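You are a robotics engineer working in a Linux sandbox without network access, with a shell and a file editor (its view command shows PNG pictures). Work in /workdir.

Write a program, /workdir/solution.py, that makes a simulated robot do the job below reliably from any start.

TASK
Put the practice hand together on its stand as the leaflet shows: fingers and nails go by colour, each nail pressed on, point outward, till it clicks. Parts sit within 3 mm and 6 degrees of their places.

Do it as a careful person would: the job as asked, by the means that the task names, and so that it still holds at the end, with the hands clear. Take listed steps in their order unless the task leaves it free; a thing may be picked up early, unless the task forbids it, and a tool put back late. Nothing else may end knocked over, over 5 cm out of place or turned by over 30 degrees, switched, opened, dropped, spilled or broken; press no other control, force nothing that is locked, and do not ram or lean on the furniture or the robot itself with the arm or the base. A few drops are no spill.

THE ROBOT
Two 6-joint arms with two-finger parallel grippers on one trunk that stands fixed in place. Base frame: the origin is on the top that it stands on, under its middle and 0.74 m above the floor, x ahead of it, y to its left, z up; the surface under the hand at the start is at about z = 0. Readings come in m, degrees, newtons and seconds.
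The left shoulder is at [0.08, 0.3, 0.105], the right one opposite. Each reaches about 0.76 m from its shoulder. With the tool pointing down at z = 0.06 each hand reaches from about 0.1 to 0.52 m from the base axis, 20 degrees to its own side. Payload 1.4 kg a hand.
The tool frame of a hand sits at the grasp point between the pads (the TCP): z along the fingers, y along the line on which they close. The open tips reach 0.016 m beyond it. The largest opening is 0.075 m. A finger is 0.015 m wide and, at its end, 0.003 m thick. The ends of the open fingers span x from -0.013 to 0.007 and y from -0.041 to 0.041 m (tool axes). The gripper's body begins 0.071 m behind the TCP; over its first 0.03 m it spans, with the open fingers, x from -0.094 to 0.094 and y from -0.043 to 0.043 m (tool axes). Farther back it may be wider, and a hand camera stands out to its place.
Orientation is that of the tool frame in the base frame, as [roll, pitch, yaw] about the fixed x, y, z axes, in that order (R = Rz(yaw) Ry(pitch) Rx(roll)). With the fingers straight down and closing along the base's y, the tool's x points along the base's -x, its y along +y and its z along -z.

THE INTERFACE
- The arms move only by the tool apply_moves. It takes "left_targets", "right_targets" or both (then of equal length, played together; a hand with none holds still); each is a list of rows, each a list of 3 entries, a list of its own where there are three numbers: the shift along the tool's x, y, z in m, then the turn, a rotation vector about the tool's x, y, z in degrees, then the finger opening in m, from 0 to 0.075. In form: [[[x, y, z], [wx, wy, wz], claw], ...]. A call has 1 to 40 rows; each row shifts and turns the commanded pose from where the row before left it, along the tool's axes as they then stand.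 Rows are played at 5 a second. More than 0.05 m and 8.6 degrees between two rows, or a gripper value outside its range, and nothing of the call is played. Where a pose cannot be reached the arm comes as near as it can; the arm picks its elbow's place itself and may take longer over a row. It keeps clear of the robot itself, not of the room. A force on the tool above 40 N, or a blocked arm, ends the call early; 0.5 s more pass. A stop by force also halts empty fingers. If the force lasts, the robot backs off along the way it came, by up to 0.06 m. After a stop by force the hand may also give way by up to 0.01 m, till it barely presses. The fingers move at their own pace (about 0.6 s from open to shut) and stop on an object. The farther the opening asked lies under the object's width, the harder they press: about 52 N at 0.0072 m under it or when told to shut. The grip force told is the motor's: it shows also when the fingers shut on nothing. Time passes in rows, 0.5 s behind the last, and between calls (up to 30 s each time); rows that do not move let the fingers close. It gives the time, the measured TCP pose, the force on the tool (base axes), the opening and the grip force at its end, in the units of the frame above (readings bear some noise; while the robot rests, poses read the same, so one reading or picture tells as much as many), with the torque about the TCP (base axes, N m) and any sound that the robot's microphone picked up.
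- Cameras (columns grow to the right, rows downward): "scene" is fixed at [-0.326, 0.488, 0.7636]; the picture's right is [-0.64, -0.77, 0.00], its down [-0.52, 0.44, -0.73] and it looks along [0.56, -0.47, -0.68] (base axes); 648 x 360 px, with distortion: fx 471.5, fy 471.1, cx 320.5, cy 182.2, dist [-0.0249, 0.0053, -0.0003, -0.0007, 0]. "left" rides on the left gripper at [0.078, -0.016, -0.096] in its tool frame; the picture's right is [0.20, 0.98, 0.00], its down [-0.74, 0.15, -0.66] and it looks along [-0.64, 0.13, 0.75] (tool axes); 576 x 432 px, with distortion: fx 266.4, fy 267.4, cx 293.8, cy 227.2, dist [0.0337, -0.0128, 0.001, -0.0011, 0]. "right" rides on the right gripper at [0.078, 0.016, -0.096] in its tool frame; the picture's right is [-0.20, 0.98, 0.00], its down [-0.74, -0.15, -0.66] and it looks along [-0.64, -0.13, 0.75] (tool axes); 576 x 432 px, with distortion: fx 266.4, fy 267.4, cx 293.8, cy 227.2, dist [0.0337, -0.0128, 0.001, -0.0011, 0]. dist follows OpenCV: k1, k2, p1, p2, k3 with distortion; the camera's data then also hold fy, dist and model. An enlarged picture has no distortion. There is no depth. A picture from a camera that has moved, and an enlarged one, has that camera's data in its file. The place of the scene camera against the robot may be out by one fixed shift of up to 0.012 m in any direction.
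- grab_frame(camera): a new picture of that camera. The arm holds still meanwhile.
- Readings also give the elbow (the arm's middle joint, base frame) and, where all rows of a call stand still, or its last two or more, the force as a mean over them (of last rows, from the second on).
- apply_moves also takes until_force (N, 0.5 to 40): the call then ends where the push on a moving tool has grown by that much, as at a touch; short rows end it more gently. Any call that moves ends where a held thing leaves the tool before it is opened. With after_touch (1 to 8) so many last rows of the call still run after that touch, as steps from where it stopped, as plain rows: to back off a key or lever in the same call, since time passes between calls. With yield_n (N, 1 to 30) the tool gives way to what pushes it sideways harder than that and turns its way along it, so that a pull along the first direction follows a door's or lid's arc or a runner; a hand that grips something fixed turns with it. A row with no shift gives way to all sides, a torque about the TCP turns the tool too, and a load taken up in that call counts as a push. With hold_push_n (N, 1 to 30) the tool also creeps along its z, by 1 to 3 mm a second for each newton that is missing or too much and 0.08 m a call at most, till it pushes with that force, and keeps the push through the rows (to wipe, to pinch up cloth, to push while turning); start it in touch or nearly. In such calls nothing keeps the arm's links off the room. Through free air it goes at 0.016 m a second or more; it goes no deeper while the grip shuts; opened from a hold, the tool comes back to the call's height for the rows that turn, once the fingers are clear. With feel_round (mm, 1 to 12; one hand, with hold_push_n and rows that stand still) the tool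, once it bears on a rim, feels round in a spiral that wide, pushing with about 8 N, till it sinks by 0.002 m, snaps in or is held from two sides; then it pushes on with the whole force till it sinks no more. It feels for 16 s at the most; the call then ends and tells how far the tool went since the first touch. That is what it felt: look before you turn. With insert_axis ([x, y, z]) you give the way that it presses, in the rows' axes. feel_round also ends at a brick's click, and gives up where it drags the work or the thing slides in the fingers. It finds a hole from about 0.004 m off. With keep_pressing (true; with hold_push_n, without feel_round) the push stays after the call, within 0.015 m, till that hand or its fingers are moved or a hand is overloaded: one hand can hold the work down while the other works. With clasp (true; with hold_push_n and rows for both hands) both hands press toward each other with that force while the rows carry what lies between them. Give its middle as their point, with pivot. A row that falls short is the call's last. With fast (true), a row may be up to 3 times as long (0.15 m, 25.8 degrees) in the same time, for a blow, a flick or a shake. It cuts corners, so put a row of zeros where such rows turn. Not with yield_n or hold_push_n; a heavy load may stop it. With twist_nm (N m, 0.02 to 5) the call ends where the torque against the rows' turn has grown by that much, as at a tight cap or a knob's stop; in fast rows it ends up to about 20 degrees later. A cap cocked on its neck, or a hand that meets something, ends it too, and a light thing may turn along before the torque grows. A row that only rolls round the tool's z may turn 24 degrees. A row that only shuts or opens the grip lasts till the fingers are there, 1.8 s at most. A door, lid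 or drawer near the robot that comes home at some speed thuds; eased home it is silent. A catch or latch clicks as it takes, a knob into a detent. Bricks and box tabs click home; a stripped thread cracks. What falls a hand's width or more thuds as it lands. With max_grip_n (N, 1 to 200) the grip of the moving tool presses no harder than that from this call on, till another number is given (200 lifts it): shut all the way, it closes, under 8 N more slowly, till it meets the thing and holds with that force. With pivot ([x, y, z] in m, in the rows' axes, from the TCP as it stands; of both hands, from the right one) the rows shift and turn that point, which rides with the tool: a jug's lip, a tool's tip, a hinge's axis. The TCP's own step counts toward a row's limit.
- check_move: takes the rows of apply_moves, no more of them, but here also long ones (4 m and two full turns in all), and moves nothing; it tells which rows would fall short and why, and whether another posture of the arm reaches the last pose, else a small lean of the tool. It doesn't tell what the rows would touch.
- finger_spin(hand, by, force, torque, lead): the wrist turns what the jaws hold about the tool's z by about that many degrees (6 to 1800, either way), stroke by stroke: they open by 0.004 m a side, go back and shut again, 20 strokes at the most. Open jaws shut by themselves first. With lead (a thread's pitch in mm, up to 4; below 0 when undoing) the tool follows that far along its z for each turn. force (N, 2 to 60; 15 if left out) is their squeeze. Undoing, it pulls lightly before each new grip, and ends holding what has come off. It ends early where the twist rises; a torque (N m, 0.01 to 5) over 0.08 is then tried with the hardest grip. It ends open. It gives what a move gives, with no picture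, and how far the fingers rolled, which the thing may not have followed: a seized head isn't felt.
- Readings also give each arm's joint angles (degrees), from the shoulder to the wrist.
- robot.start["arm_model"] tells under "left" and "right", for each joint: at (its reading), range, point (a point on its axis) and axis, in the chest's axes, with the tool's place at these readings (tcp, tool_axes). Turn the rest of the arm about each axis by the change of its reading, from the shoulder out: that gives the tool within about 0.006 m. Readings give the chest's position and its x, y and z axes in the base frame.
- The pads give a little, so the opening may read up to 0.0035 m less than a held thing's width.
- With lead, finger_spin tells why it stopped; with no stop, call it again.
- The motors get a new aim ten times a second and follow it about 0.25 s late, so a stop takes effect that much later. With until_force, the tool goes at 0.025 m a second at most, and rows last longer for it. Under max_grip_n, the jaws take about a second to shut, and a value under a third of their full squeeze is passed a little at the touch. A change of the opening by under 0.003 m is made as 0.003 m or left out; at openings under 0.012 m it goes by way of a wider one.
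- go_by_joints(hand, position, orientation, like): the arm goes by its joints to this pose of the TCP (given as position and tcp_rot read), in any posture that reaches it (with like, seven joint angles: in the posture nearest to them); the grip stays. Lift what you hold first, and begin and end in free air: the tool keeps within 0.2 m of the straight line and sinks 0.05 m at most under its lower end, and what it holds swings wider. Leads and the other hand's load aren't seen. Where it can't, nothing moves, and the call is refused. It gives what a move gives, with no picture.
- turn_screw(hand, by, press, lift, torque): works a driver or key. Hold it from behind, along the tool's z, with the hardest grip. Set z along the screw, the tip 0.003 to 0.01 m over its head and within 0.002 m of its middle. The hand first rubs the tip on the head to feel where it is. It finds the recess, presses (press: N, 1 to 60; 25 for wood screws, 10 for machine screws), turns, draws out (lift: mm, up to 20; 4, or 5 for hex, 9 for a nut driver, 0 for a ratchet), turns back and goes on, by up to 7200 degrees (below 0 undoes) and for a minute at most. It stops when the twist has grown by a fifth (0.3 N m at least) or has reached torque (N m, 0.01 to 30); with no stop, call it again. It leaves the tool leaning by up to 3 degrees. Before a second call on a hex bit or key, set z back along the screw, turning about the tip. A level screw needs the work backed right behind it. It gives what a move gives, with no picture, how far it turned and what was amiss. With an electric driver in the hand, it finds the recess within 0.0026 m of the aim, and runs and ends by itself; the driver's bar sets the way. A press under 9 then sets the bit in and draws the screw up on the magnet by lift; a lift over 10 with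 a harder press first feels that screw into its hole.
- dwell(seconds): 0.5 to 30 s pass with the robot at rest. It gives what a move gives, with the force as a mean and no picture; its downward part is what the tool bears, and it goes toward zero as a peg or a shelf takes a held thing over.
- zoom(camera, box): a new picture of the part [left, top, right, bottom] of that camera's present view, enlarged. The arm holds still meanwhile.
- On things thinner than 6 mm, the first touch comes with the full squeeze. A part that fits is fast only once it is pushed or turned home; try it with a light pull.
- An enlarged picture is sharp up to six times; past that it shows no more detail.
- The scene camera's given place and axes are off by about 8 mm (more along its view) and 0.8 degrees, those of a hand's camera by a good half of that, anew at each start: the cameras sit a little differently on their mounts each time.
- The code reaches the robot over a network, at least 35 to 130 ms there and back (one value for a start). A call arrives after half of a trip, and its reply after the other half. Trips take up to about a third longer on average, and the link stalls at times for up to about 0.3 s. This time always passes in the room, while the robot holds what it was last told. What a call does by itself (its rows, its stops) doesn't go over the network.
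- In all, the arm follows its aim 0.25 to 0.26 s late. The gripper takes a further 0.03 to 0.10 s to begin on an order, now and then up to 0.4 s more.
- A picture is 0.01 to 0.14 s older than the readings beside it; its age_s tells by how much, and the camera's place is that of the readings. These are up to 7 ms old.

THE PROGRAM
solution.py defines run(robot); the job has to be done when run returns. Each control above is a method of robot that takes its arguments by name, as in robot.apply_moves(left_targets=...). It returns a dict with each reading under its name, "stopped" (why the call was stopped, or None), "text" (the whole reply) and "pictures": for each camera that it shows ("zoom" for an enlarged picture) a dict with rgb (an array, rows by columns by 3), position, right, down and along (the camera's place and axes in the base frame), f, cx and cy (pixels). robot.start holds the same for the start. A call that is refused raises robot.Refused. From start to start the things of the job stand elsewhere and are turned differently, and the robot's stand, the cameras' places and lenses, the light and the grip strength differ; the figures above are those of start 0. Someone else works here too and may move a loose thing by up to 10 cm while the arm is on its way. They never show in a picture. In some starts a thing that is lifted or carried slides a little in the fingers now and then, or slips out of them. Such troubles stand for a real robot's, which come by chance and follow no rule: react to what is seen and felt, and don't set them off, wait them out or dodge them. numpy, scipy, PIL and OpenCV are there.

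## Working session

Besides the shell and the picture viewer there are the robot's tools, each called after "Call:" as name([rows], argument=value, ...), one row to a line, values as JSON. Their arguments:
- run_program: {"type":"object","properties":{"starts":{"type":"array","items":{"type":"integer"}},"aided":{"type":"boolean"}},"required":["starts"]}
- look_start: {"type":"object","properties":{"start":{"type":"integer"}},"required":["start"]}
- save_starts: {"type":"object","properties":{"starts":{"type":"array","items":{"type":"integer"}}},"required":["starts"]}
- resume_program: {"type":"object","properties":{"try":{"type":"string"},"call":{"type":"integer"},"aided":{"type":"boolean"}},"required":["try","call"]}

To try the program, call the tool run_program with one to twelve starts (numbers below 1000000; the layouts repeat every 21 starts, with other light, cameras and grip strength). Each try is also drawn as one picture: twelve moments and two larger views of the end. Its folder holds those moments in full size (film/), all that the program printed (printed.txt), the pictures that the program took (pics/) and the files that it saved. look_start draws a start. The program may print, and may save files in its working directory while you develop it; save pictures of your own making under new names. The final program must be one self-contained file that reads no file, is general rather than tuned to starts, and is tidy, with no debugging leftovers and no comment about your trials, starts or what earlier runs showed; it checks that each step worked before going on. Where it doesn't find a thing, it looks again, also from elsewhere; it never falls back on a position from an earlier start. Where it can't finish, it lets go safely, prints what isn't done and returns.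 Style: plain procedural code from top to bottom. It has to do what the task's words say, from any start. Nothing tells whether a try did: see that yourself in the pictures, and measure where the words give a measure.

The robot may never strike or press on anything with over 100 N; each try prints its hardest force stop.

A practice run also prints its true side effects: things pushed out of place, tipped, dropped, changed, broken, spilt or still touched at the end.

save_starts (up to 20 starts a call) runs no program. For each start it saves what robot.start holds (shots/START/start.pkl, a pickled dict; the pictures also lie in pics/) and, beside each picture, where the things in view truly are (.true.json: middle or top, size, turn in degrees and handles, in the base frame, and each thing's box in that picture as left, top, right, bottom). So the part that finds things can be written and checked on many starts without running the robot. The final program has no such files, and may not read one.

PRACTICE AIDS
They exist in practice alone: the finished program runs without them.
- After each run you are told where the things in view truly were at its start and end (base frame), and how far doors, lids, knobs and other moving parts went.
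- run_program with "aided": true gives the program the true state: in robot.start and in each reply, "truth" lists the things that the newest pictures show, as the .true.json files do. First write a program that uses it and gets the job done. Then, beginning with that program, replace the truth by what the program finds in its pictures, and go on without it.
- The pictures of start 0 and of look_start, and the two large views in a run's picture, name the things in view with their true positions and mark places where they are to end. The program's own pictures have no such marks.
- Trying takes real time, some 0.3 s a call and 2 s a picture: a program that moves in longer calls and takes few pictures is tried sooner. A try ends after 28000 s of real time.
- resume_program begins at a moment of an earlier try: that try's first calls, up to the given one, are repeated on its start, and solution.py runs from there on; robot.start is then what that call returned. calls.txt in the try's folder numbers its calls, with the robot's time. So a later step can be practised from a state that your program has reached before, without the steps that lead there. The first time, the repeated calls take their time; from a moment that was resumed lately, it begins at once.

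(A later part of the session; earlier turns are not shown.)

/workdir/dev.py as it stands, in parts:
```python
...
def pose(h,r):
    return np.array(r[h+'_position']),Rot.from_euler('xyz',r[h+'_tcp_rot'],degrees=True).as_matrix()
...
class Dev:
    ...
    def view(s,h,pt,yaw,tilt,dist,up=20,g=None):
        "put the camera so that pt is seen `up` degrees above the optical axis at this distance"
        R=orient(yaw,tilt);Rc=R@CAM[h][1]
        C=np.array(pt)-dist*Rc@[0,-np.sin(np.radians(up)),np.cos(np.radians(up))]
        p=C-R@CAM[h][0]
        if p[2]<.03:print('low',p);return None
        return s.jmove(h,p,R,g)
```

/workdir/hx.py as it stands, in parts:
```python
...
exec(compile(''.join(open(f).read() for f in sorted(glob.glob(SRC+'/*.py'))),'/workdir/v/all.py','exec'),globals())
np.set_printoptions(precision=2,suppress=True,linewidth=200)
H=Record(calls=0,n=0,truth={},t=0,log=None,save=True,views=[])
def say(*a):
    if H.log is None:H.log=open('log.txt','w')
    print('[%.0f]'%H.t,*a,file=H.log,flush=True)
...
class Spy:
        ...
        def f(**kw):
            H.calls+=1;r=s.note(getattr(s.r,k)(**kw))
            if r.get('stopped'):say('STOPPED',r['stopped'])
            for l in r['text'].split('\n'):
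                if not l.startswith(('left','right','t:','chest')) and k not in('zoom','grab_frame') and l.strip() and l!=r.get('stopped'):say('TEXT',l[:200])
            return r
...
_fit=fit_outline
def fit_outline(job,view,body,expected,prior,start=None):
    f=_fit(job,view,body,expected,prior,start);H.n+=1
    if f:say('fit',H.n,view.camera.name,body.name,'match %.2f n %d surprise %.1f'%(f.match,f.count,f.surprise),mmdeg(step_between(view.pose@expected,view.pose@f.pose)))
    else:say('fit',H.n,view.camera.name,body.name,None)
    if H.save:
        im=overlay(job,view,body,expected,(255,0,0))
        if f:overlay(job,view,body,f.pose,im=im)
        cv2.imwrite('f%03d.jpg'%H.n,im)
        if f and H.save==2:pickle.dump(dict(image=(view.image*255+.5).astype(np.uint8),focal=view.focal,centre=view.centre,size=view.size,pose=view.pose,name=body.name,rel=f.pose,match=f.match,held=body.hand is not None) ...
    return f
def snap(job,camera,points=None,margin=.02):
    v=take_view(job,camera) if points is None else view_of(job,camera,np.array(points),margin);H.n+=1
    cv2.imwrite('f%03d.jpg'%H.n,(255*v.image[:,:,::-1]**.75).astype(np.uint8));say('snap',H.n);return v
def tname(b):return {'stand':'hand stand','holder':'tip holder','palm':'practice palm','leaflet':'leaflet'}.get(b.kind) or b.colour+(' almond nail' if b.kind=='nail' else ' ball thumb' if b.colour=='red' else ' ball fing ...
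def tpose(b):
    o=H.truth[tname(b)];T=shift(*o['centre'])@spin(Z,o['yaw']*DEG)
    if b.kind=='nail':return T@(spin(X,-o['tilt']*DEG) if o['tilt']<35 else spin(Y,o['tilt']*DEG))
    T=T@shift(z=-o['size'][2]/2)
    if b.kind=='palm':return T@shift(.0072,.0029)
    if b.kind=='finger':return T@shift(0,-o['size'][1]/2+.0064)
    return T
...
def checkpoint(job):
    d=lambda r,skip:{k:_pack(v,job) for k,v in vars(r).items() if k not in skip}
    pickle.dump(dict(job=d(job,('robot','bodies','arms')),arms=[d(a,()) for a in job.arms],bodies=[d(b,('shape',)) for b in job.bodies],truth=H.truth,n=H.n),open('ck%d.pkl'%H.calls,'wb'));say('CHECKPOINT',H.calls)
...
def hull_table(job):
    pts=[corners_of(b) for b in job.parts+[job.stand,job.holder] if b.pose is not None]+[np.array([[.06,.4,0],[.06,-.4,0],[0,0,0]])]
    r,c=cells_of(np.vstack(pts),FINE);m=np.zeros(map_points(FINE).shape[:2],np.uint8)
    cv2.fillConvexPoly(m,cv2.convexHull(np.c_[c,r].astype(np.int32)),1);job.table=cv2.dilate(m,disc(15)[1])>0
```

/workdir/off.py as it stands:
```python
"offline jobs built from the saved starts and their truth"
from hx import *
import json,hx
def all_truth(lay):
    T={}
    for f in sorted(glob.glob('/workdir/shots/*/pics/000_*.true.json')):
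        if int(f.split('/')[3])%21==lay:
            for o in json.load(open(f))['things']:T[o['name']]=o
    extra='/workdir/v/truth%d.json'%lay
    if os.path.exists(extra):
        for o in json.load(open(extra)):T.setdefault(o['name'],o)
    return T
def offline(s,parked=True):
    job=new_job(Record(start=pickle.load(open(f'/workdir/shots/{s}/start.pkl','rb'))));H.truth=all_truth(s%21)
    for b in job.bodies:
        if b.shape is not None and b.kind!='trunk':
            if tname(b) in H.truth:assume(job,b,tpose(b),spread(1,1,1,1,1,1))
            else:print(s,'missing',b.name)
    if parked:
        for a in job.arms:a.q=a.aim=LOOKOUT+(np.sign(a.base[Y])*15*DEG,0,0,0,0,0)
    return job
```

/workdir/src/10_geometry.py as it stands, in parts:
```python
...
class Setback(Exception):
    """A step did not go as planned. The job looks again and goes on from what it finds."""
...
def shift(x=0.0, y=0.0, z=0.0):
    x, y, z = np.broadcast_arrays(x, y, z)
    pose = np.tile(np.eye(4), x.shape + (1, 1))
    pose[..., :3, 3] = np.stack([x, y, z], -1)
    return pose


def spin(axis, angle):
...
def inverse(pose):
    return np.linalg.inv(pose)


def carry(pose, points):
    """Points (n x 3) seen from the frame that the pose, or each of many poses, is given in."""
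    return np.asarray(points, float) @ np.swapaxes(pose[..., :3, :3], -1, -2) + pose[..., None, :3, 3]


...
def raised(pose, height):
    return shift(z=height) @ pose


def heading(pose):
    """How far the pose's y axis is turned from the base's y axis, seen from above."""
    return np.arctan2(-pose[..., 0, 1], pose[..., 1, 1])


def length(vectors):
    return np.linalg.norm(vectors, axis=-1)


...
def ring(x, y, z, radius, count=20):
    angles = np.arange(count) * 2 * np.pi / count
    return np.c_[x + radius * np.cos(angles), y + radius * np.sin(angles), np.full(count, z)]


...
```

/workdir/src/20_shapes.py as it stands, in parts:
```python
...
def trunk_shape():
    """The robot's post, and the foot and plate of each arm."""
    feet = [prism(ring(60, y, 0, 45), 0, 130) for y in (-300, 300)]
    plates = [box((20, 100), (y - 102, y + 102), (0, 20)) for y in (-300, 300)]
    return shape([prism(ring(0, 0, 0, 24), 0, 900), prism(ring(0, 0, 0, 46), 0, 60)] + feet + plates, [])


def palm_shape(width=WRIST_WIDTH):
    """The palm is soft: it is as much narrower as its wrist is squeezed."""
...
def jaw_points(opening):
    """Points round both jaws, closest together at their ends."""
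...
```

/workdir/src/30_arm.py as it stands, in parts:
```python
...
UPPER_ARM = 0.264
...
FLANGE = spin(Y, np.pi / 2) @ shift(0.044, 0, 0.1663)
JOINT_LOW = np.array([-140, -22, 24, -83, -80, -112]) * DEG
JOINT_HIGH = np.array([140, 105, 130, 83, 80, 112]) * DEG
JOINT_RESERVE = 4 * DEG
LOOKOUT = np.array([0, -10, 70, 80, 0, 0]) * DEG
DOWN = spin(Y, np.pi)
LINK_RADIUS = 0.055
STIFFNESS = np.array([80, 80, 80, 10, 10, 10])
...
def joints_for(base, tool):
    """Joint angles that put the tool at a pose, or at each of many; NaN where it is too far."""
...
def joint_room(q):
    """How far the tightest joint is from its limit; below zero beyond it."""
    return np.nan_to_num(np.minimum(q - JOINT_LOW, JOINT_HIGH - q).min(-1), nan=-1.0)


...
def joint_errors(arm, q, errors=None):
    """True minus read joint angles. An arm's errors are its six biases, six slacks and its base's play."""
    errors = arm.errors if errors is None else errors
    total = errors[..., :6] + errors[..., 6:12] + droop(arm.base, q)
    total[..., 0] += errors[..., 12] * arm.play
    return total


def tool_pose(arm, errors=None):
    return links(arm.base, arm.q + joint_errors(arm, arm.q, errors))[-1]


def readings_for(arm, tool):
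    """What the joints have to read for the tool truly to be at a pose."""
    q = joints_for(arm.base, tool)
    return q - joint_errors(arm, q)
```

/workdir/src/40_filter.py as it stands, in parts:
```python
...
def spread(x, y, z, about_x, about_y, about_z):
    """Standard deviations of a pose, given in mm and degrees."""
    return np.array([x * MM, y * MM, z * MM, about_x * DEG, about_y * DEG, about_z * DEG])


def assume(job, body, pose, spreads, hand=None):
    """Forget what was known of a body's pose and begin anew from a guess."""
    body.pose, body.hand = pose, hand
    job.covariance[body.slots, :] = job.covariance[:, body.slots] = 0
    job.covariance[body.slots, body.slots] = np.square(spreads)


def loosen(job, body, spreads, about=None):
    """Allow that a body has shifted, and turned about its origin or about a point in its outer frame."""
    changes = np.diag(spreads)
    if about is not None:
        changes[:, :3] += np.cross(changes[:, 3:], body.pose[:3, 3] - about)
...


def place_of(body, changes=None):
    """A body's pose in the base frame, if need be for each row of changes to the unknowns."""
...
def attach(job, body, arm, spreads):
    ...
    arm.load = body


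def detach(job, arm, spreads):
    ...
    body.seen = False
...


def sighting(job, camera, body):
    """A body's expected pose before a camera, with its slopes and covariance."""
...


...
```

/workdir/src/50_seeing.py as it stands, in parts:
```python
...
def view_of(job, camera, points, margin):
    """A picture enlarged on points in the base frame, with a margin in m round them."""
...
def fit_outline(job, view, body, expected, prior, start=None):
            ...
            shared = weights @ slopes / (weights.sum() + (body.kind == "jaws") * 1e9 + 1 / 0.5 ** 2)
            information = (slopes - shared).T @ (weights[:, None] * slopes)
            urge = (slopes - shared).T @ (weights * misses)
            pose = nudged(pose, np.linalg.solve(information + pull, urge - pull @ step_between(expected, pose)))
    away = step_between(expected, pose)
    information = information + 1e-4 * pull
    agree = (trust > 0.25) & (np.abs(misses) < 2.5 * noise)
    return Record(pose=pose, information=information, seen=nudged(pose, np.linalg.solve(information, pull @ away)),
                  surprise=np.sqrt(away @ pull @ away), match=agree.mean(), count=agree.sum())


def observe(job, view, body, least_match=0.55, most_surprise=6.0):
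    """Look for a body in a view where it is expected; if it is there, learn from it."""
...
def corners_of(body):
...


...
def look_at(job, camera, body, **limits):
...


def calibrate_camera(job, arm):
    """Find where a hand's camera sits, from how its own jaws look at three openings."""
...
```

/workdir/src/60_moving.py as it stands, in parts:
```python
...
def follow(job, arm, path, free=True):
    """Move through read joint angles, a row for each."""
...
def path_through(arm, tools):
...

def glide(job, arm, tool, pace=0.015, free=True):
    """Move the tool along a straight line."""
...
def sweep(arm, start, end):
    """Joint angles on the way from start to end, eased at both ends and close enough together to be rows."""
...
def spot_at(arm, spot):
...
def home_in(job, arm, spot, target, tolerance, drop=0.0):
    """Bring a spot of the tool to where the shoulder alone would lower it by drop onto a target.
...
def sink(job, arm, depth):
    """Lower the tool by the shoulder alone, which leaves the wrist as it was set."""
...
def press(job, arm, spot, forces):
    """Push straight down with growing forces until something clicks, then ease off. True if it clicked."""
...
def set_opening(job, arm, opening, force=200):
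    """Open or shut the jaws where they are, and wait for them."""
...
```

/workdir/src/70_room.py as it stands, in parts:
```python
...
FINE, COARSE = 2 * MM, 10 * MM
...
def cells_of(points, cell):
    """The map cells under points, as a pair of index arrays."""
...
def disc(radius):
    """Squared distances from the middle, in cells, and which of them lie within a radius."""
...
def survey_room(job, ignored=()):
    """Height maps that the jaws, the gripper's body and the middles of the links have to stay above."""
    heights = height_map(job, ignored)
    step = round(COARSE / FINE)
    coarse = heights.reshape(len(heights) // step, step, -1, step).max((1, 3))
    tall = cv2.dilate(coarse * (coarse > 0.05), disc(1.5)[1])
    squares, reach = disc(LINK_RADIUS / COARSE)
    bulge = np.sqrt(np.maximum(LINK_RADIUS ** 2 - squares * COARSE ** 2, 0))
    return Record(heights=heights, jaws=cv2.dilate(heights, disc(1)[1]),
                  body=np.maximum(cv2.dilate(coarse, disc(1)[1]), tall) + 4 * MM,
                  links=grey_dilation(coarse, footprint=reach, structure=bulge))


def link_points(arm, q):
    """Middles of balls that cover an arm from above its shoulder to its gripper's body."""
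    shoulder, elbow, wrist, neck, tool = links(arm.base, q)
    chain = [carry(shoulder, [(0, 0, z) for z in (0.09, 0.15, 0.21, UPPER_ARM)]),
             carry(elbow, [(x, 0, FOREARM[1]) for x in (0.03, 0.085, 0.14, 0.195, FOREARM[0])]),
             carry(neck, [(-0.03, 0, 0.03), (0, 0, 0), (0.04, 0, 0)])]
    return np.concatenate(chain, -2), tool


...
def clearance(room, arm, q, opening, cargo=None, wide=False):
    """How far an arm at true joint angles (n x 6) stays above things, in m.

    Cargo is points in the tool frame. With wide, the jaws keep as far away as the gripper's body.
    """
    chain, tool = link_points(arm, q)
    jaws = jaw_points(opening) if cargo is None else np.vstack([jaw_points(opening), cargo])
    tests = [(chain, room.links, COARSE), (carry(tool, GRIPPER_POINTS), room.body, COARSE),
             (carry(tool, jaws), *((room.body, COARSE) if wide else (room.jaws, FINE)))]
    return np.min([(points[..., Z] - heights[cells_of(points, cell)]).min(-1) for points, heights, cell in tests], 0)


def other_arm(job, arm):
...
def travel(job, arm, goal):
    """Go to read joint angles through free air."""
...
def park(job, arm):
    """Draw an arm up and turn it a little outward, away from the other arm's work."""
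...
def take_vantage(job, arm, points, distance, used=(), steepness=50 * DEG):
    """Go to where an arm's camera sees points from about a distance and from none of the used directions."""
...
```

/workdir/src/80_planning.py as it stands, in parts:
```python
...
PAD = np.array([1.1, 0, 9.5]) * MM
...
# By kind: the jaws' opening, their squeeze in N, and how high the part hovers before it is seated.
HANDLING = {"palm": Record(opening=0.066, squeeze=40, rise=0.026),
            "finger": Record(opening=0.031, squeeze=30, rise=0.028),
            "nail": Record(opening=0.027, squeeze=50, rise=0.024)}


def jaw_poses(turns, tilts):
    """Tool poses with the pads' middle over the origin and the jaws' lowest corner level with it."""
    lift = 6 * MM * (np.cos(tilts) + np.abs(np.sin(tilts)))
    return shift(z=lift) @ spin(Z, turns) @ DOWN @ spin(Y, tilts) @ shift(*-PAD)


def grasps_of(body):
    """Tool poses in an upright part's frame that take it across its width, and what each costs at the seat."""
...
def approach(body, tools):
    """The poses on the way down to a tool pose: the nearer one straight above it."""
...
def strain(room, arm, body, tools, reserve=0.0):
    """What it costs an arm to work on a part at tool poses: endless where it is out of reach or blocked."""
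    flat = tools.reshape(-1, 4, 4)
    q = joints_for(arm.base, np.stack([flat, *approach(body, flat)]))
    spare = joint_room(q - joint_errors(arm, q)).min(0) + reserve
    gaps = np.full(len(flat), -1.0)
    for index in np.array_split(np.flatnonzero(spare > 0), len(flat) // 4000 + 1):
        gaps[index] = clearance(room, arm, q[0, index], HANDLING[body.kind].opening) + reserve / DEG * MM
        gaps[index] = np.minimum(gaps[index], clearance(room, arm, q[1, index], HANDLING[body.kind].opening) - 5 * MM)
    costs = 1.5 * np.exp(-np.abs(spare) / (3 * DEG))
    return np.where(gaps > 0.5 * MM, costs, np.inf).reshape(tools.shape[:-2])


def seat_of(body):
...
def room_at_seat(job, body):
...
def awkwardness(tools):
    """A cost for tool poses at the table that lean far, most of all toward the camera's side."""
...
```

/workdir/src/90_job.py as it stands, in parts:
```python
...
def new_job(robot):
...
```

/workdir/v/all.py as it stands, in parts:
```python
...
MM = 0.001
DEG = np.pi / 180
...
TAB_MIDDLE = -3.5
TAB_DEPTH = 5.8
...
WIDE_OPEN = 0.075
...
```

```bash
cd /workdir && cat > t3.py <<'EOF'
from off import *
def why(room,a,b,tools):
    q=joints_for(a.base,np.stack([tools,*approach(b,tools)]));sp=joint_room(q-joint_errors(a,q));s=sp.min(0)
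    if s.max()<=0:
        k=s.argmax();return '%s ik %s q%s'%(a.side[0],(sp[:,k]/DEG).round().astype(int),(q[0,k]/DEG).round())
    qq=q[0][s>0];chain,tool=link_points(a,qq);j=jaw_points(HANDLING[b.kind].opening)
    g=np.array([(p[...,Z]-h[cells_of(p,c)]).min(-1) for p,h,c in [(chain,room.links,COARSE),(carry(tool,GRIPPER_POINTS),room.body,COARSE),(carry(tool,j),room.jaws,FINE)]])
    k=g.min(0).argmax();return '%s n%d gaps %s tilt %d'%(a.side[0],len(qq),(g[:,k]/MM).round(),np.arcsin(tool[k,2,0])/DEG)
for s in map(int,sys.argv[1:]):
    job=offline(s);hull_table(job)
    for b in job.parts:
        if b.kind=='nail' and H.truth[tname(b)]['tilt']>35:b.pose=shift(*b.pose[:2,3])@spin(Z,heading(b.pose))@NAIL_AT_REST
        G=grasps_of(b).tools
        for nm,room,P in (('pick',survey_room(job,[b]),b.pose),('seat',room_at_seat(job,b),seat_of(b))):
            if not any(np.isfinite(strain(room,a,b,P@G)).any() for a in job.arms):
                print(s,b.name,nm,P[:2,3],int(heading(P)/DEG),' | '.join(why(room,a,b,P@G) for a in job.arms))
        b.pose=seat_of(b);b.seated=True
EOF
python3 t3.py 0 2 8 11 13 20
```

```text
0 red finger pick [0.15 0.24] 160 l ik [-2  3  1] q[-81.  14. 133.  66. -16.  24.] | r n8 gaps [ 3. 20.  2.] tilt -36
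0 green nail pick [ 0.45 -0.03] -69 l n6 gaps [-0. 15.  5.] tilt -30 | r n4 gaps [ 2. 15.  5.] tilt -30
0 blue nail pick [ 0.49 -0.13] -138 l ik [-57 -57 -57] q[ -46.   nan   nan   nan   -2. -180.] | r n11 gaps [ 1. 37.  5.] tilt -24
2 palm pick [ 0.75 -0.13] 49 l ik [-57 -57 -57] q[-32.  nan  nan  nan   6.   8.] | r ik [-57 -57 -57] q[16. nan nan nan 29. 51.]
2 palm seat [ 0.5  -0.06] -3 l ik [-57 -57 -57] q[-38.  nan  nan  nan  29.  50.] | r n31 gaps [-1. 35.  3.] tilt 23
2 red finger seat [ 0.46 -0.05] 59 l n8 gaps [-0. 20.  3.] tilt -35 | r n25 gaps [ 2. 70.  3.] tilt -6
2 yellow finger seat [ 0.47 -0.  ] 19 l n10 gaps [ 3. 37.  3.] tilt -30 | r n6 gaps [ 4. 23.  3.] tilt 23
2 green finger seat [0.49 0.  ] 1 l n15 gaps [-1. 23.  3.] tilt -36 | r n1 gaps [-6.  2.  3.] tilt -36
2 purple finger seat [ 0.54 -0.02] -35 l ik [-57 -57 -57] q[-24.  nan  nan  nan  35. 104.] | r n2 gaps [3. 2. 3.] tilt -36
2 green nail seat [0.49 0.08] 1 l n15 gaps [ 2. 11.  8.] tilt -48 | r n3 gaps [-7. -6.  8.] tilt -42
2 blue nail pick [ 0.29 -0.08] -167 l n5 gaps [  1.  68. -14.] tilt -6 | r n18 gaps [  5.  69. -13.] tilt 0
2 blue nail seat [0.54 0.07] -15 l ik [-57 -57 -57] q[-14.  nan  nan  nan  54.  93.] | r n3 gaps [14. -6.  8.] tilt -42
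2 purple nail seat [0.57 0.03] -35 l ik [-57 -57 -57] q[-17.  nan  nan  nan  50. 119.] | r n4 gaps [-4.  7.  8.] tilt -35
8 red finger seat [0.38 0.11] 145 l n52 gaps [ 3. 67.  3.] tilt 0 | r n10 gaps [ 2. 30.  3.] tilt -30
8 green finger pick [ 0.16 -0.28] 21 l n7 gaps [  0. -12.   2.] tilt -36 | r ik [-7  2 -4] q[ 83.  10. 137.  65.  16. -23.]
8 blue finger pick [ 0.09 -0.06] 10 l n13 gaps [ 3. 25.  2.] tilt 11 | r n12 gaps [  10. -803.    2.] tilt -17
8 purple nail pick [ 0.52 -0.09] -152 l ik [-43 -42 -43] q[ -36.   57.   48.   58.    8. -155.] | r ik [-57 -57 -57] q[   7.   nan   nan   nan  -66. -151.]
11 palm pick [0.22 0.36] -43 l ik [-4  5  0] q[ 26.   5. 134.  63.   8. -19.] | r ik [-32 -31 -32] q[  85.   64.   39.   58.   15. -144.]
11 red finger seat [0.38 0.09] 158 l n38 gaps [ 4. 67.  3.] tilt 0 | r n10 gaps [ 3. 12.  3.] tilt -36
11 green finger pick [ 0.23 -0.28] 154 l ik [-24 -23 -24] q[ -68.   67.   36.   56.   22. -136.] | r ik [-1  5  1] q[ 27.  14. 132.  64.  21. -31.]
13 missing tip holder
13 red finger pick [ 0.7  -0.52] 129 l ik [-57 -57 -57] q[-57.  nan  nan  nan -36. -98.] | r ik [-57 -57 -57] q[-27.  nan  nan  nan -32. -61.]
13 red finger seat [ 0.41 -0.21] -164 l ik [-47 -47 -47] q[ -52.   65.   34.   58.    9. -159.] | r n48 gaps [ 3. 67.  3.] tilt 0
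13 red nail pick [ 0.47 -0.4 ] -51 l ik [-57 -57 -57] q[-48.  nan  nan  nan  78. 105.] | r n6 gaps [ 3. 79.  7.] tilt 0
13 red nail seat [ 0.43 -0.25] -164 l n1 gaps [-10. -35.   7.] tilt -54 | r n29 gaps [ 4. 32.  8.] tilt -24
13 yellow nail pick [ 0.62 -0.53] -162 l ik [-57 -57 -57] q[ -58.   nan   nan   nan  -13. -177.] | r ik [-12 -10 -12] q[ -12.   63.   43.   58.   26. -124.]
13 green nail pick [ 0.54 -0.23] -7 l ik [-57 -57 -57] q[-36.  nan  nan  nan  59.  21.] | r n7 gaps [-2. 35.  5.] tilt -30
13 blue nail pick [ 0.49 -0.45] 35 l ik [-57 -57 -57] q[-61.  nan  nan  nan  -6.  -1.] | r n11 gaps [ 2. 30.  4.] tilt -30
13 purple nail pick [ 0.55 -0.43] 168 l ik [-57 -57 -57] q[ -63.   nan   nan   nan  -38. -170.] | r ik [-57 -57 -57] q[ -33.   nan   nan   nan  -66. -151.]
20 palm seat [0.36 0.  ] 90 l n15 gaps [ 2. 21.  3.] tilt -36 | r n15 gaps [ 2. 21.  3.] tilt -36
20 red finger pick [ 0.43 -0.25] 6 l ik [-36 -35 -36] q[ -48.   60.   50.   45.   17. -148.] | r n51 gaps [ 4. 75.  2.] tilt 5
```

```bash
cd /workdir && python3 - <<'EOF'
def sub(f,a,b,n=1):
    s=open(f).read();assert s.count(a)>=1,(f,a);open(f,'w').write(s.replace(a,b) if n==0 else s.replace(a,b,n))
sub('src/70_room.py','for z in (0.09, 0.15, 0.21, UPPER_ARM)','for z in (0.13, 0.175, 0.22, UPPER_ARM)')
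sub('src/20_shapes.py','ring(60, y, 0, 45), 0, 130)','ring(60, y, 0, 45), 0, 110)')
sub('src/30_arm.py','[140, 105, 130, 83, 80, 112]','[140, 105, 142, 84, 82, 114]')
sub('src/30_arm.py','24, -83, -80, -112]','24, -84, -82, -114]')
sub('src/30_arm.py','JOINT_RESERVE = 4 * DEG','JOINT_RESERVE = 3 * DEG')
EOF
(python3 t2.py 0 1 2 3 4 5 6 7 8 9 10 > v/o1.txt 2>&1 &  python3 t2.py 11 12 13 14 15 16 17 18 19 20 > v/o2.txt 2>&1; wait); cat v/o1.txt v/o2.txt
```

```text
0 l+18(0.9) l+24(0.4) l+0(0.1) r+6l-6(0.1) l+0l-6(0.1) l-18(0.2) r-24l+6(0.0) r+18l-6(0.2) r-36l-6(0.3) r+36l-6(0.3) r+18l-6(0.2) 7s
1 NOSEAT r-30(0.5) l-18(0.3) l-24(0.4) l+30(0.7) r-36(0.9) r-6(0.4) r+42l-18(0.9) l-18(1.2) NOPICK NOSEAT 6s
2 NOPICK r+6(0.1) l-18(0.2) r-36(0.8) l-6r-36(0.8) l+24r-36(0.7) l-30r+6(0.1) l-6l-12(0.5) l-18(1.4) NOSEAT NOPICK 6s
3 l+0r-6(0.1) r+0(0.0) r+6(0.1) r+0(0.0) r+18r+0(0.0) r+0(0.0) r+6(0.1) r+6(0.0) r+6(0.0) r+0(0.3) r+6(0.0) 6s
4 NOSEAT l-18(0.2) l-12(0.3) r+24l-24(0.4) NOSEAT NOSEAT NOPICK l+24l-12(0.5) l-18(1.0) NOSEAT NOSEAT 6s
5 l-6(0.1) l+0(0.0) l-12(0.1) r+6l+0(0.0) l+0(0.0) NOPICK l+6(0.0) r+18l+0(0.1) r-24l-6(0.2) NOPICK l-36l+0(0.1) 6s
6 NOSEAT l-24(0.4) l-18(0.3) l-6r+24(0.5) r-30(1.8) l+0r-30(0.6) l-18(1.3) r+24(1.3) r+24(1.8) r-36(3.0) NOPICK 5s
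7 NOSEAT r+6r-12(0.2) l-18(0.2) r-30(0.6) l+0r-30(0.5) l+0r-30(0.5) l-24r+12(0.2) r+18(0.5) l-18(1.1) r-36(2.8) r-30(2.5) 6s
8 l-6(0.1) l-12(0.2) l+0(0.0) r+36(0.7) l+6(0.0) r+0l-6(0.1) r-30l+6(0.0) r-36l+6(0.0) l-6(0.2) r-6l+6(0.0) NOPICK 6s
9 l-12l-6(0.1) NOPICK l+0(0.0) l+0(0.0) l+6(0.0) l-6(0.1) l+6(0.1) r+30l+6(0.0) l-24l+6(0.0) l+6(0.0) l+6(0.0) 6s
10 l-6(0.1) r-6l+6(0.0) l+0(0.1) r+12l-6(0.1) r+12l-6(0.1) r+0l-6(0.1) l+6(0.0) r+18l-6(0.2) r-36l-6(0.4) r+18l-12(0.5) r+0l-6(0.5) 6s
11 l+24l-6(0.1) l+6(0.1) l+6(0.0) r+30l+0(0.0) l+0(0.0) r+0l+0(0.0) r-36l+6(0.0) r-24l+6(0.0) r+36l+6(0.0) r+24l+6(0.0) l+0(0.0) 7s
12 l-6(0.1) r+36l+0(0.0) r+12r-6(0.1) r-6r+0(0.0) NOPICK r-6(0.1) r-12(0.5) r+30r-6(0.2) r+24r+0(0.1) r+18(0.4) r+0(0.0) 7s
13 missing tip holder
13 r-6(0.1) NOPICK r+0(0.0) r-36r+0(0.0) r+0(0.0) r-12r+0(0.0) r-30r+6(0.0) NOPICK r+48r+6(0.0) r+6(0.0) NOPICK 7s
14 NOPICK l+0r+18(0.2) l-18(0.2) l-18(0.8) l+18r-36(0.8) l-6r-36(0.7) r+6(0.2) r+30(1.3) NOPICK NOSEAT r-36(3.6) 6s
15 NOPICK r+6r-12(0.2) l-18(0.2) l+6l-18(0.4) l+30(0.4) r-30(1.1) r+24r-6(0.4) l-12(0.5) r+24(1.4) r-36(4.0) NOPICK 6s
16 NOPICK r+18(0.3) l-18(0.2) l-18(0.7) r-36(2.0) l+6r-36(0.7) r-24r+12(0.2) l-12(0.5) l-18(1.0) NOSEAT r-36(3.5) 6s
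17 missing tip holder
17 r+0r-12(0.1) NOPICK r+0(0.0) NOPICK r+0(0.0) r+0(0.0) r-12(0.7) NOPICK r+6(0.0) r+54r+6(0.0) r-48r+6(0.1) 7s
18 l+18r-6(0.1) r+18r+0(0.0) r+6(0.0) r+0r+0(0.0) r+24r+0(0.0) r+6(0.0) r+0(0.1) r+6(0.0) r+6(0.0) r+6(0.0) r-30r+6(0.0) 7s
19 l+0(0.0) l+12(0.0) l+6(0.0) r+24(0.2) l+0(0.0) r+6l-6(0.1) l+6(0.0) r-12(0.5) r+0l+6(0.0) l+0(0.1) l-6(0.3) 6s
20 l-12(0.2) r-6(0.1) l-12(0.3) r-12(0.1) r+0(0.1) r+6(0.2) r+6(0.6) r+48r+6(0.1) l+0(0.2) r-6(0.2) r+6(0.2) 6s
```

```bash
cd /workdir && python3 t3.py 1 2 4 5 6 7 8 9 12 13 14 15 16 17 | grep -v "palm pick"
```

```text
1 palm seat [ 0.52 -0.1 ] 9 l ik [-57 -57 -57] q[-40.  nan  nan  nan  23.  35.] | r ik [ 8 -5  2] q[  3.  58.  50.  75. -30.  83.]
1 purple nail seat [ 0.57 -0.  ] -22 l ik [-57 -57 -57] q[-20.  nan  nan  nan  54.  96.] | r n3 gaps [74. -6.  8.] tilt -42
2 blue nail pick [ 0.29 -0.08] -167 l n5 gaps [ 87.  68. -14.] tilt -6 | r n32 gaps [ 64.  69. -13.] tilt 0
2 blue nail seat [0.54 0.07] -15 l ik [-57 -57 -57] q[-14.  nan  nan  nan  54.  93.] | r n3 gaps [74. -6.  8.] tilt -42
4 palm seat [ 0.52 -0.02] 4 l ik [-57 -57 -57] q[-33.  nan  nan  nan  28.  47.] | r n15 gaps [-15. -45.   3.] tilt 17
4 blue finger seat [0.53 0.04] -8 l ik [11 -3  5] q[-10.  62.  45.  72.  36. -91.] | r ik [-17 -16 -17] q[ 29.  59.  50.  52. -23. 131.]
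4 purple finger seat [0.55 0.03] -27 l ik [-57 -57 -57] q[-19.  nan  nan  nan  36. 101.] | r ik [-35 -35 -35] q[ 29.  57.  49.  53. -13. 149.]
4 red nail pick [ 0.28 -0.05] -36 l n23 gaps [65. 41. -6.] tilt -29 | r n8 gaps [69. 27. -5.] tilt -35
4 blue nail seat [0.54 0.11] -8 l ik [ 7 -8  2] q[ -4.  67.  42.  76.  48. -83.] | r n1 gaps [ 59. -35.   7.] tilt -53
4 purple nail seat [0.58 0.07] -27 l ik [-57 -57 -57] q[-12.  nan  nan  nan  51. 115.] | r n2 gaps [ 67. -20.   8.] tilt -47
5 purple finger pick [ 0.08 -0.13] 59 l n29 gaps [  84. -802.    2.] tilt 5 | r n18 gaps [  65. -796.    2.] tilt -11
5 blue nail pick [ 0.38 -0.09] 108 l n22 gaps [ 81.  65. -15.] tilt 11 | r n10 gaps [ 84.  69. -13.] tilt 0
6 palm seat [ 0.51 -0.1 ] 1 l ik [-57 -57 -57] q[-40.  nan  nan  nan  26.  43.] | r n30 gaps [ 47. -14.   3.] tilt 5
7 palm seat [ 0.49 -0.09] -1 l ik [-57 -57 -57] q[-41.  nan  nan  nan  27.  44.] | r n40 gaps [77. -6.  3.] tilt 0
8 purple nail pick [ 0.52 -0.09] -152 l ik [-41 -40 -41] q[ -36.   57.   48.   58.    8. -155.] | r ik [-57 -57 -57] q[   7.   nan   nan   nan  -66. -151.]
9 red finger pick [ 0.07 -0.1 ] -158 l n12 gaps [  91. -805.    2.] tilt -5 | r n14 gaps [69. -4.  2.] tilt 0
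12 blue finger pick [ 0.05 -0.18] -4 l n12 gaps [-630. -805.    2.] tilt -6 | r n12 gaps [68. -4.  2.] tilt 0
13 missing tip holder
13 red finger pick [ 0.7  -0.52] 129 l ik [-57 -57 -57] q[-57.  nan  nan  nan -36. -98.] | r ik [-57 -57 -57] q[-27.  nan  nan  nan -32. -61.]
13 yellow nail pick [ 0.62 -0.53] -162 l ik [-57 -57 -57] q[ -58.   nan   nan   nan  -13. -177.] | r ik [-10  -8 -10] q[ -12.   63.   43.   58.   26. -124.]
13 purple nail pick [ 0.55 -0.43] 168 l ik [-57 -57 -57] q[ -63.   nan   nan   nan  -38. -170.] | r ik [-57 -57 -57] q[ -33.   nan   nan   nan  -66. -151.]
14 green nail pick [ 0.37 -0.04] 22 l n11 gaps [82. 62. -6.] tilt -5 | r n17 gaps [65. 62. -5.] tilt 0
14 blue nail seat [0.53 0.07] -12 l ik [  7 -12   1] q[ -9.  68.  39.  77.  48. -84.] | r n3 gaps [74. -6.  8.] tilt -42
16 blue nail seat [0.53 0.07] -11 l ik [11 -3  6] q[ -9.  65.  45.  73.  48. -86.] | r n3 gaps [74. -6.  8.] tilt -42
17 missing tip holder
17 red finger pick [ 0.54 -0.48] 168 l ik [-57 -57 -57] q[ -62.   nan   nan   nan  -22. -146.] | r ik [10 -3  5] q[ -9.  63.  46.  73.  36. -86.]
17 green finger pick [ 0.51 -0.6 ] 143 l ik [-57 -57 -57] q[ -69.   nan   nan   nan  -30. -128.] | r ik [-57 -57 -57] q[ -46.   nan   nan   nan  -36. -101.]
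17 yellow nail pick [ 0.72 -0.34] 110 l ik [-57 -57 -57] q[-54.  nan  nan  nan -70. -36.] | r n5 gaps [ 74. -19.   5.] tilt -54
```

```bash
cd /workdir && python3 - <<'EOF'
def sub(f,a,b,n=1):
    s=open(f).read();assert s.count(a)>=1,(f,a);open(f,'w').write(s.replace(a,b) if n==0 else s.replace(a,b,n))
sub('src/70_room.py','''    tall = cv2.dilate(coarse * (coarse > 0.05), disc(1.5)[1])
''','')
sub('src/70_room.py','''    return Record(heights=heights, jaws=cv2.dilate(heights, disc(1)[1]),
                  body=np.maximum(cv2.dilate(coarse, disc(1)[1]), tall) + 4 * MM,
''','''    return Record(heights=heights, jaws=cv2.dilate(heights, disc(1)[1]), body=cv2.dilate(heights, disc(4)[1]) + 3 * MM,
''')
sub('src/70_room.py','''(carry(tool, GRIPPER_POINTS), room.body, COARSE),
             (carry(tool, jaws), *((room.body, COARSE) if wide else (room.jaws, FINE)))]''','''(carry(tool, GRIPPER_POINTS), room.body, FINE),
             (carry(tool, jaws), room.body if wide else room.jaws, FINE)]''')
sub('src/30_arm.py','LINK_RADIUS = 0.055','LINK_RADIUS = 0.05')
sub('src/80_planning.py','''    q = joints_for(arm.base, np.stack([flat, *approach(body, flat)]))''','''    q = joints_for(arm.base, np.stack([flat, approach(body, flat)[1]]))''')
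EOF
cat > t4.py <<'EOF'
from off import *
for s in map(int,sys.argv[1:]):
    job=offline(s);hull_table(job)
    for b in job.parts:
        G=grasps_of(b).tools;room=room_at_seat(job,b);o=[]
        if b.kind=='palm' or b.colour in('green','blue','purple'):
          for lean in (0,5,10,15,20):
            best=None
            for a in job.arms:
              for sg in (-1,1):
                y={'palm':-54,'finger':30,'nail':0}[b.kind]
                T=seat_of(b)@shift(z=(.024 if b.kind=='palm' else .008)*np.sin(lean*DEG))@spin(Y,sg*lean*DEG)@G;c=strain(room,a,b,T);t=np.arcsin(G[:,2,0])/DEG
                c=c+(t/30)**2
                if np.isfinite(c).any() and (best is None or c.min()<best[0]):best=(c.min(),a.side[0],t[c.argmin()])
            o.append('%s%+3.0f'%best[1:] if best else ' -- ')
          if b.kind!='finger' or '--' in o[0]:print(s,'%-14s'%b.name,' '.join(o))
        b.pose=seat_of(b);b.seated=True
EOF
python3 t4.py 1 2 4 6 7 14 15 16
```

```text
1 palm            --  r -0 r -0  --   -- 
1 green nail     l-18 l-12 l-12 l -6 r -0
1 blue nail      l+24 l+12 l-18 l-12 l -6
1 purple nail     --  r-36 r-30 r-30 r-24
2 palm           r +6 r -6 r -0  --   -- 
2 green nail     l-18 l-12 l -6 l -0 l -0
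2 blue nail       --  l+24 l -0 l -0 l -0
2 purple nail    r-36 r-36 r-36 r-30 l -0
4 palm           r+12 r +6 r +6  --   -- 
4 purple finger   --   --   --   --   -- 
4 green nail     l-12 l -6 l -0 l -0 l -0
4 blue nail      l+36 l+12 l -0 l -0 l -0
4 purple nail     --   --   --  l -0 l -0
6 palm           r -0 r -0 r -0  --   -- 
6 green nail     l-18 l-12 l -6 l -6 l -0
6 blue nail      r-36 l+24 l +6 l -0 l -0
6 purple nail    r-36 r-36 r-30 r-30 r-24
7 palm           r -0 r -0 r +6  --   -- 
7 green nail     l-18 l-12 l -6 l -0 l -0
7 blue nail      r-36 l+18 l -0 l -0 l -0
7 purple nail    r-36 r-30 r-30 r-24 l -0
14 palm           r +6 r -6 r -0  --   -- 
14 green nail     l-18 l -6 l -6 l -0 l -0
14 blue nail      l+42 l+12 l -0 l -0 l -0
14 purple nail    r-36 r-36 r-36 r-30 l -0
15 palm           r +6 r -0 r -0  --   -- 
15 green nail     l-12 l -6 l -6 l -0 l -0
15 blue nail      l+18 l +6 l +6 l -0 l -0
15 purple nail    r-36 r-36 r-30 r-30 l -0
16 palm           r +6 r -6 r -0  --   -- 
16 green nail     l-12 l -6 l -6 l -0 l -0
16 blue nail      l+36 l+12 l -0 l -0 l -0
16 purple nail    r-36 r-36 r-36 r-30 l -0
```

```bash
cd /workdir && python3 - <<'EOF'
def sub(f,a,b,n=1):
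    s=open(f).read();assert s.count(a)>=1,(f,a);open(f,'w').write(s.replace(a,b) if n==0 else s.replace(a,b,n))
sub('src/50_seeing.py','''match=agree.mean(), count=agree.sum())''','''match=agree.mean(), count=agree.sum(),
                  quality=np.mean(trust * np.exp(-0.5 * (misses / noise) ** 2)))''')
sub('src/80_planning.py','''def jaw_poses(turns, tilts):
    """Tool poses with the pads' middle over the origin and the jaws' lowest corner level with it."""
    lift = 6 * MM * (np.cos(tilts) + np.abs(np.sin(tilts)))
    return shift(z=lift) @ spin(Z, turns) @ DOWN @ spin(Y, tilts) @ shift(*-PAD)
''','''def jaw_poses(turns, tilts, leans, width):
    """Tool poses round a thing of some width at the origin, with the jaws' lowest corner level with it.

    A tilt is about the closing line and lifts the camera; a lean is across it and lifts one jaw.
    """
    depth = 6 * MM * (np.cos(tilts) + np.abs(np.sin(tilts)))
    height = np.abs(np.sin(leans)) * width / 2
    return shift(z=height) @ spin(Z, turns) @ spin(X, leans) @ shift(z=depth) @ DOWN @ spin(Y, tilts) @ shift(*-PAD)
''')
sub('src/80_planning.py','jaw_poses(turns, tilts)\n','jaw_poses(turns, tilts, 0, 0)\n')
sub('src/80_planning.py','''"palm": Record(opening=0.066, squeeze=40, rise=0.026),
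            "finger": Record(opening=0.031, squeeze=30, rise=0.028),
            "nail": Record(opening=0.027, squeeze=50, rise=0.024)}''','''"palm": Record(width=0.046, opening=0.066, squeeze=40, rise=0.026, hover=0.020, key=(0, 0, 0)),
            "finger": Record(width=0.017, opening=0.031, squeeze=30, rise=0.028, hover=0.024, key=(0, 0, 0)),
            "nail": Record(width=0.015, opening=0.025, squeeze=50, rise=0.024, hover=0.0083,
                           key=(0, TAB_MIDDLE * MM, -TAB_DEPTH * MM))}''')
EOF
cat > src/85_handling.py <<'EOF'


# ---------------------------------------------------------------- handling

def come_over(job, arm, body, tool):
    """Travel to above a tool pose for a part, as far back as the arm can reach."""
    park(job, other_arm(job, arm))
    q = readings_for(arm, np.array(approach(body, tool)))
    travel(job, arm, q[0] if joint_room(q[0]) > -JOINT_RESERVE / 2 else path_through(arm, approach(body, tool)[1:])[0])


def expect(job, arm, body):
    """Look at a thing that the next move depends on."""
    if not look_at(job, arm.camera, body):
        body.seen = False
        raise Setback(f"the {body.name} is not where it was")


def check_load(job, arm):
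    """Measure how a part lies in the jaws, where it may have slid or swung."""
    body = arm.load
    for slide in (1, 4):
        loosen(job, body, slide * spread(0.8, 0.05, 0.8, 0.6, 3, 0.3), PAD)
        if look_at(job, arm.camera, body):
            return True
    return False


def take_hold(job, arm, body, width):
    """Shut the jaws on a part that lies between them."""
    set_opening(job, arm, 0.0, HANDLING[body.kind].squeeze)
    if not 0.7 * width < arm.opening < width + 4 * MM:
        body.seen = False
        raise Setback(f"the jaws missed the {body.name}")
    arm.width = arm.opening
    attach(job, body, arm, spread(0.8, 0.5, 0.8, 3, 3, 3))
    middle = carry(inverse(body.pose), [PAD])[0] * (0, 1, 1)
    body.pose = shift(y=-carry(body.pose, [middle])[0, Y]) @ body.pose
    body.seated = False
    if body.kind == "palm":
        body.shape = palm_shape(arm.opening)


def pick(job, arm, body, grasp, width=None):
    handling = HANDLING[body.kind]
    width = width or handling.width
    arm.grip = width + handling.opening - handling.width
    come_over(job, arm, body, body.pose @ grasp)
    expect(job, arm, body)
    glide(job, arm, raised(body.pose @ grasp, handling.rise))
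    look_at(job, arm.camera, body)
    glide(job, arm, raised(body.pose @ grasp, MM), 0.006)
    home_in(job, arm, PAD, carry(body.pose @ grasp, [PAD])[0], 0.5 * MM if body.kind == "nail" else MM)
    take_hold(job, arm, body, width)
    glide(job, arm, raised(tool_pose(arm), handling.rise), 0.008)
    check_load(job, arm)


def let_go(job, arm):
    """Open the jaws, rise clear of the part and see how it lies."""
    body = arm.load
    set_opening(job, arm, min(arm.width + (0.02 if body.kind == "palm" else 0.009), WIDE_OPEN))
    detach(job, arm, np.zeros(6))
    loosen(job, body, spread(1, 1, 2, 4, 4, 3), spot_at(arm, PAD))
    glide(job, arm, raised(tool_pose(arm), HANDLING[body.kind].rise), 0.008)
    set_opening(job, arm, max(arm.grip, 0.05))
    body.seen = look_at(job, arm.camera, body)


def put_down(job, arm, spot):
    body = arm.load
    come_over(job, arm, body, spot @ inverse(body.pose))
    check_load(job, arm)
    glide(job, arm, raised(spot @ inverse(body.pose), 0.01))
    glide(job, arm, spot @ inverse(body.pose), 0.003, free=False)
    let_go(job, arm)


def aim_at_seat(job, arm, seat):
    """Bring the held part from above its parent to just over a seat on it, by eye."""
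    body = arm.load
    handling = HANDLING[body.kind]

    def goal():
        return place_of(body.parent) @ seat

    glide(job, arm, raised(goal() @ inverse(body.pose), handling.rise))
    check_load(job, arm)
    look_at(job, arm.camera, body.parent)
    glide(job, arm, raised(goal() @ inverse(body.pose), handling.hover + MM), 0.006)
    for again in (True, False):
        key, drop = carry(body.pose, [handling.key])[0], 2.5 * MM
        home_in(job, arm, key, carry(raised(goal(), handling.hover - drop), [handling.key])[0], 0.25 * MM, drop)
        if again:
            look_at(job, arm.camera, body.parent)
    return key


def height_over_seat(body):
    key = [HANDLING[body.kind].key]
    return (carry(place_of(body), key) - carry(seat_of(body), key))[0, Z]


def set_in(job, arm, seat):
    """Lower the held palm onto its pins, or the held finger into its socket."""
    body = arm.load
    come_over(job, arm, body, place_of(body.parent) @ seat @ inverse(body.pose))
    expect(job, arm, body.parent)
    key = aim_at_seat(job, arm, seat)
    sink(job, arm, 6 * MM)
    glide(job, arm, raised(place_of(body.parent) @ seat @ inverse(body.pose), -MM), 0.003, free=False)
    press(job, arm, key, (3, 6))
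    loosen(job, body, spread(1, 0.1, 1, 1, 5, 1), PAD)
    look_at(job, arm.camera, body)
    if height_over_seat(body) > 0.01:
        raise Setback(f"the {body.name} did not go in")
    let_go(job, arm)
EOF
cat > src/75_finding.py <<'EOF'


# ---------------------------------------------------------------- finding things

NAIL_AT_REST = shift(z=5.9 * MM) @ spin(X, -24 * DEG)


def rests_of(body):
    """The ways in which a thing can lie on a level top."""
    if body.kind == "nail":
        rolled = [shift(z=height * MM) @ spin(Y, side * roll * DEG)
                  for height, roll in ((5, 42), (6.2, 170)) for side in (-1, 1)]
        return [NAIL_AT_REST, shift(z=TAB_DEPTH * MM)] + rolled
    return [np.eye(4)]


def try_guesses(job, view, body, guesses, spreads):
    """Fit each guess at a body's pose to a view, and add the fit's quality to its score."""
    for guess in guesses:
        assume(job, body, guess.pose, spreads)
        expected, _, prior = sighting(job, view.camera, body)
        fit = fit_outline(job, view, body, expected, prior)
        if fit:
            guess.pose = view.pose @ fit.pose
            guess.score += fit.quality - 0.005 * fit.surprise ** 2
    guesses.sort(key=lambda guess: -guess.score)
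EOF
sed -i '/^NAIL_AT_REST/d' src/80_planning.py
cat > ex.py <<'EOF'
from hx import *
def tr(b):
    o=H.truth[tname(b)];return 'T %s yaw %d tilt %d'%(np.array(o['centre'])*1000,o['yaw'],o['tilt'])
def begin(robot):
    job=new_job(Spy(robot))
    for a in job.arms:
        follow(job,a,sweep(a,a.q,np.r_[a.q[0],LOOKOUT[1:]]));calibrate_camera(job,a)
        follow(job,a,sweep(a,a.q,LOOKOUT+(np.sign(a.base[Y])*15*DEG,0,0,0,0,0)))
    snap(job,job.scene)
    for a in job.arms:snap(job,a.camera)
    for b in [job.leaflet,job.stand,job.holder]+job.parts:
        if tname(b) in H.truth:assume(job,b,tpose(b),spread(3,3,.3,.3,.3,2) if b.kind!='nail' else spread(3,3,1,3,3,3));b.seen=True
    hull_table(job);return job
def tour(job,a,bs,dist=.22):
    park(job,other_arm(job,a));used=[]
    for b in bs:
        d=take_vantage(job,a,corners_of(b),dist,used)
        if d is not None:used.append(d);look_at(job,a.camera,b)
def identify(job,a,b,n=3):
    o=H.truth[tname(b)];c=np.array(o['centre']);gs=[]
    for k,r in enumerate(rests_of(b)):
        for t in (0,np.pi):
            P=spin(Z,o['yaw']*DEG+t)@r;P[:3,3]=c;gs.append(Record(pose=P,score=0,tag='%d/%d'%(k,t)))
    used=[];save=H.save
    for k in range(n):
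        used.append(take_vantage(job,a,c[None],.18,used,40*DEG));assume(job,b,gs[0].pose,spread(3,3,3,10,10,10))
        v=view_of(job,a.camera,corners_of(b),.012);H.save=False;H.quiet=True
        try_guesses(job,v,b,gs,spread(2,2,2,8,8,8) if k==0 else spread(1.5,1.5,1.5,4,4,4));H.save=save;H.quiet=False
        say('guesses',b.name,[(g.tag,round(g.score,2)) for g in gs[:5]])
        assume(job,b,gs[0].pose,spread(2,2,2,3,3,3));observe(job,v,b)
    say('identified',b.name,euler(b.pose),tr(b))
def euler(P):return np.r_[P[:3,3]/MM,Rotation.from_matrix(P[:3,:3]).as_euler('ZXY',degrees=True)]
def best_grasp(job,b,tools,extra=0,arms=None):
    room=survey_room(job,[b]);arms=arms or job.arms
    c=np.array([strain(room,a,b,b.pose@tools)+awkwardness(b.pose@tools)+extra for a in arms]);assert np.isfinite(c).any()
    i,g=np.unravel_index(c.argmin(),c.shape);return arms[i],tools[g]
EOF
python3 - <<'EOF'
s=open('/workdir/hx.py').read()
s=s.replace("save=True,views=[])","save=True,views=[],quiet=False)").replace("    f=_fit(job,view,body,expected,prior,start);H.n+=1\n","    f=_fit(job,view,body,expected,prior,start)\n    if H.quiet:return f\n    H.n+=1\n")
s=s.replace("'match %.2f n %d surprise %.1f'%(f.match,f.count,f.surprise)","'m%.2f n%d s%.1f'%(f.match,f.count,f.surprise)").replace("precision=2","precision=1")
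open('/workdir/hx.py','w').write(s)
EOF
cat > solution.py <<'EOF'
import sys; sys.path.insert(0,'/workdir')
from ex import *
def run(robot):
    job=begin(robot);L,R=job.arms
    for a in (R,L):
        near=sorted(job.fingers,key=lambda b:abs(length(b.pose[:2,3]-a.base[:2])-.33))[:2]
        tour(job,a,near+near+[job.stand])
        say(a.side,a.errors[:6]/DEG)
    checkpoint(job)
    for n in job.nails:
        o=H.truth[tname(n)]
        if o['tilt']!=24 or o['centre'][2]>.007:
            a=min(job.arms,key=lambda a:abs(length(n.pose[:2,3]-a.base[:2])-.33));park(job,other_arm(job,a));identify(job,a,n)
    checkpoint(job)
EOF
```

```text
(no output)
```

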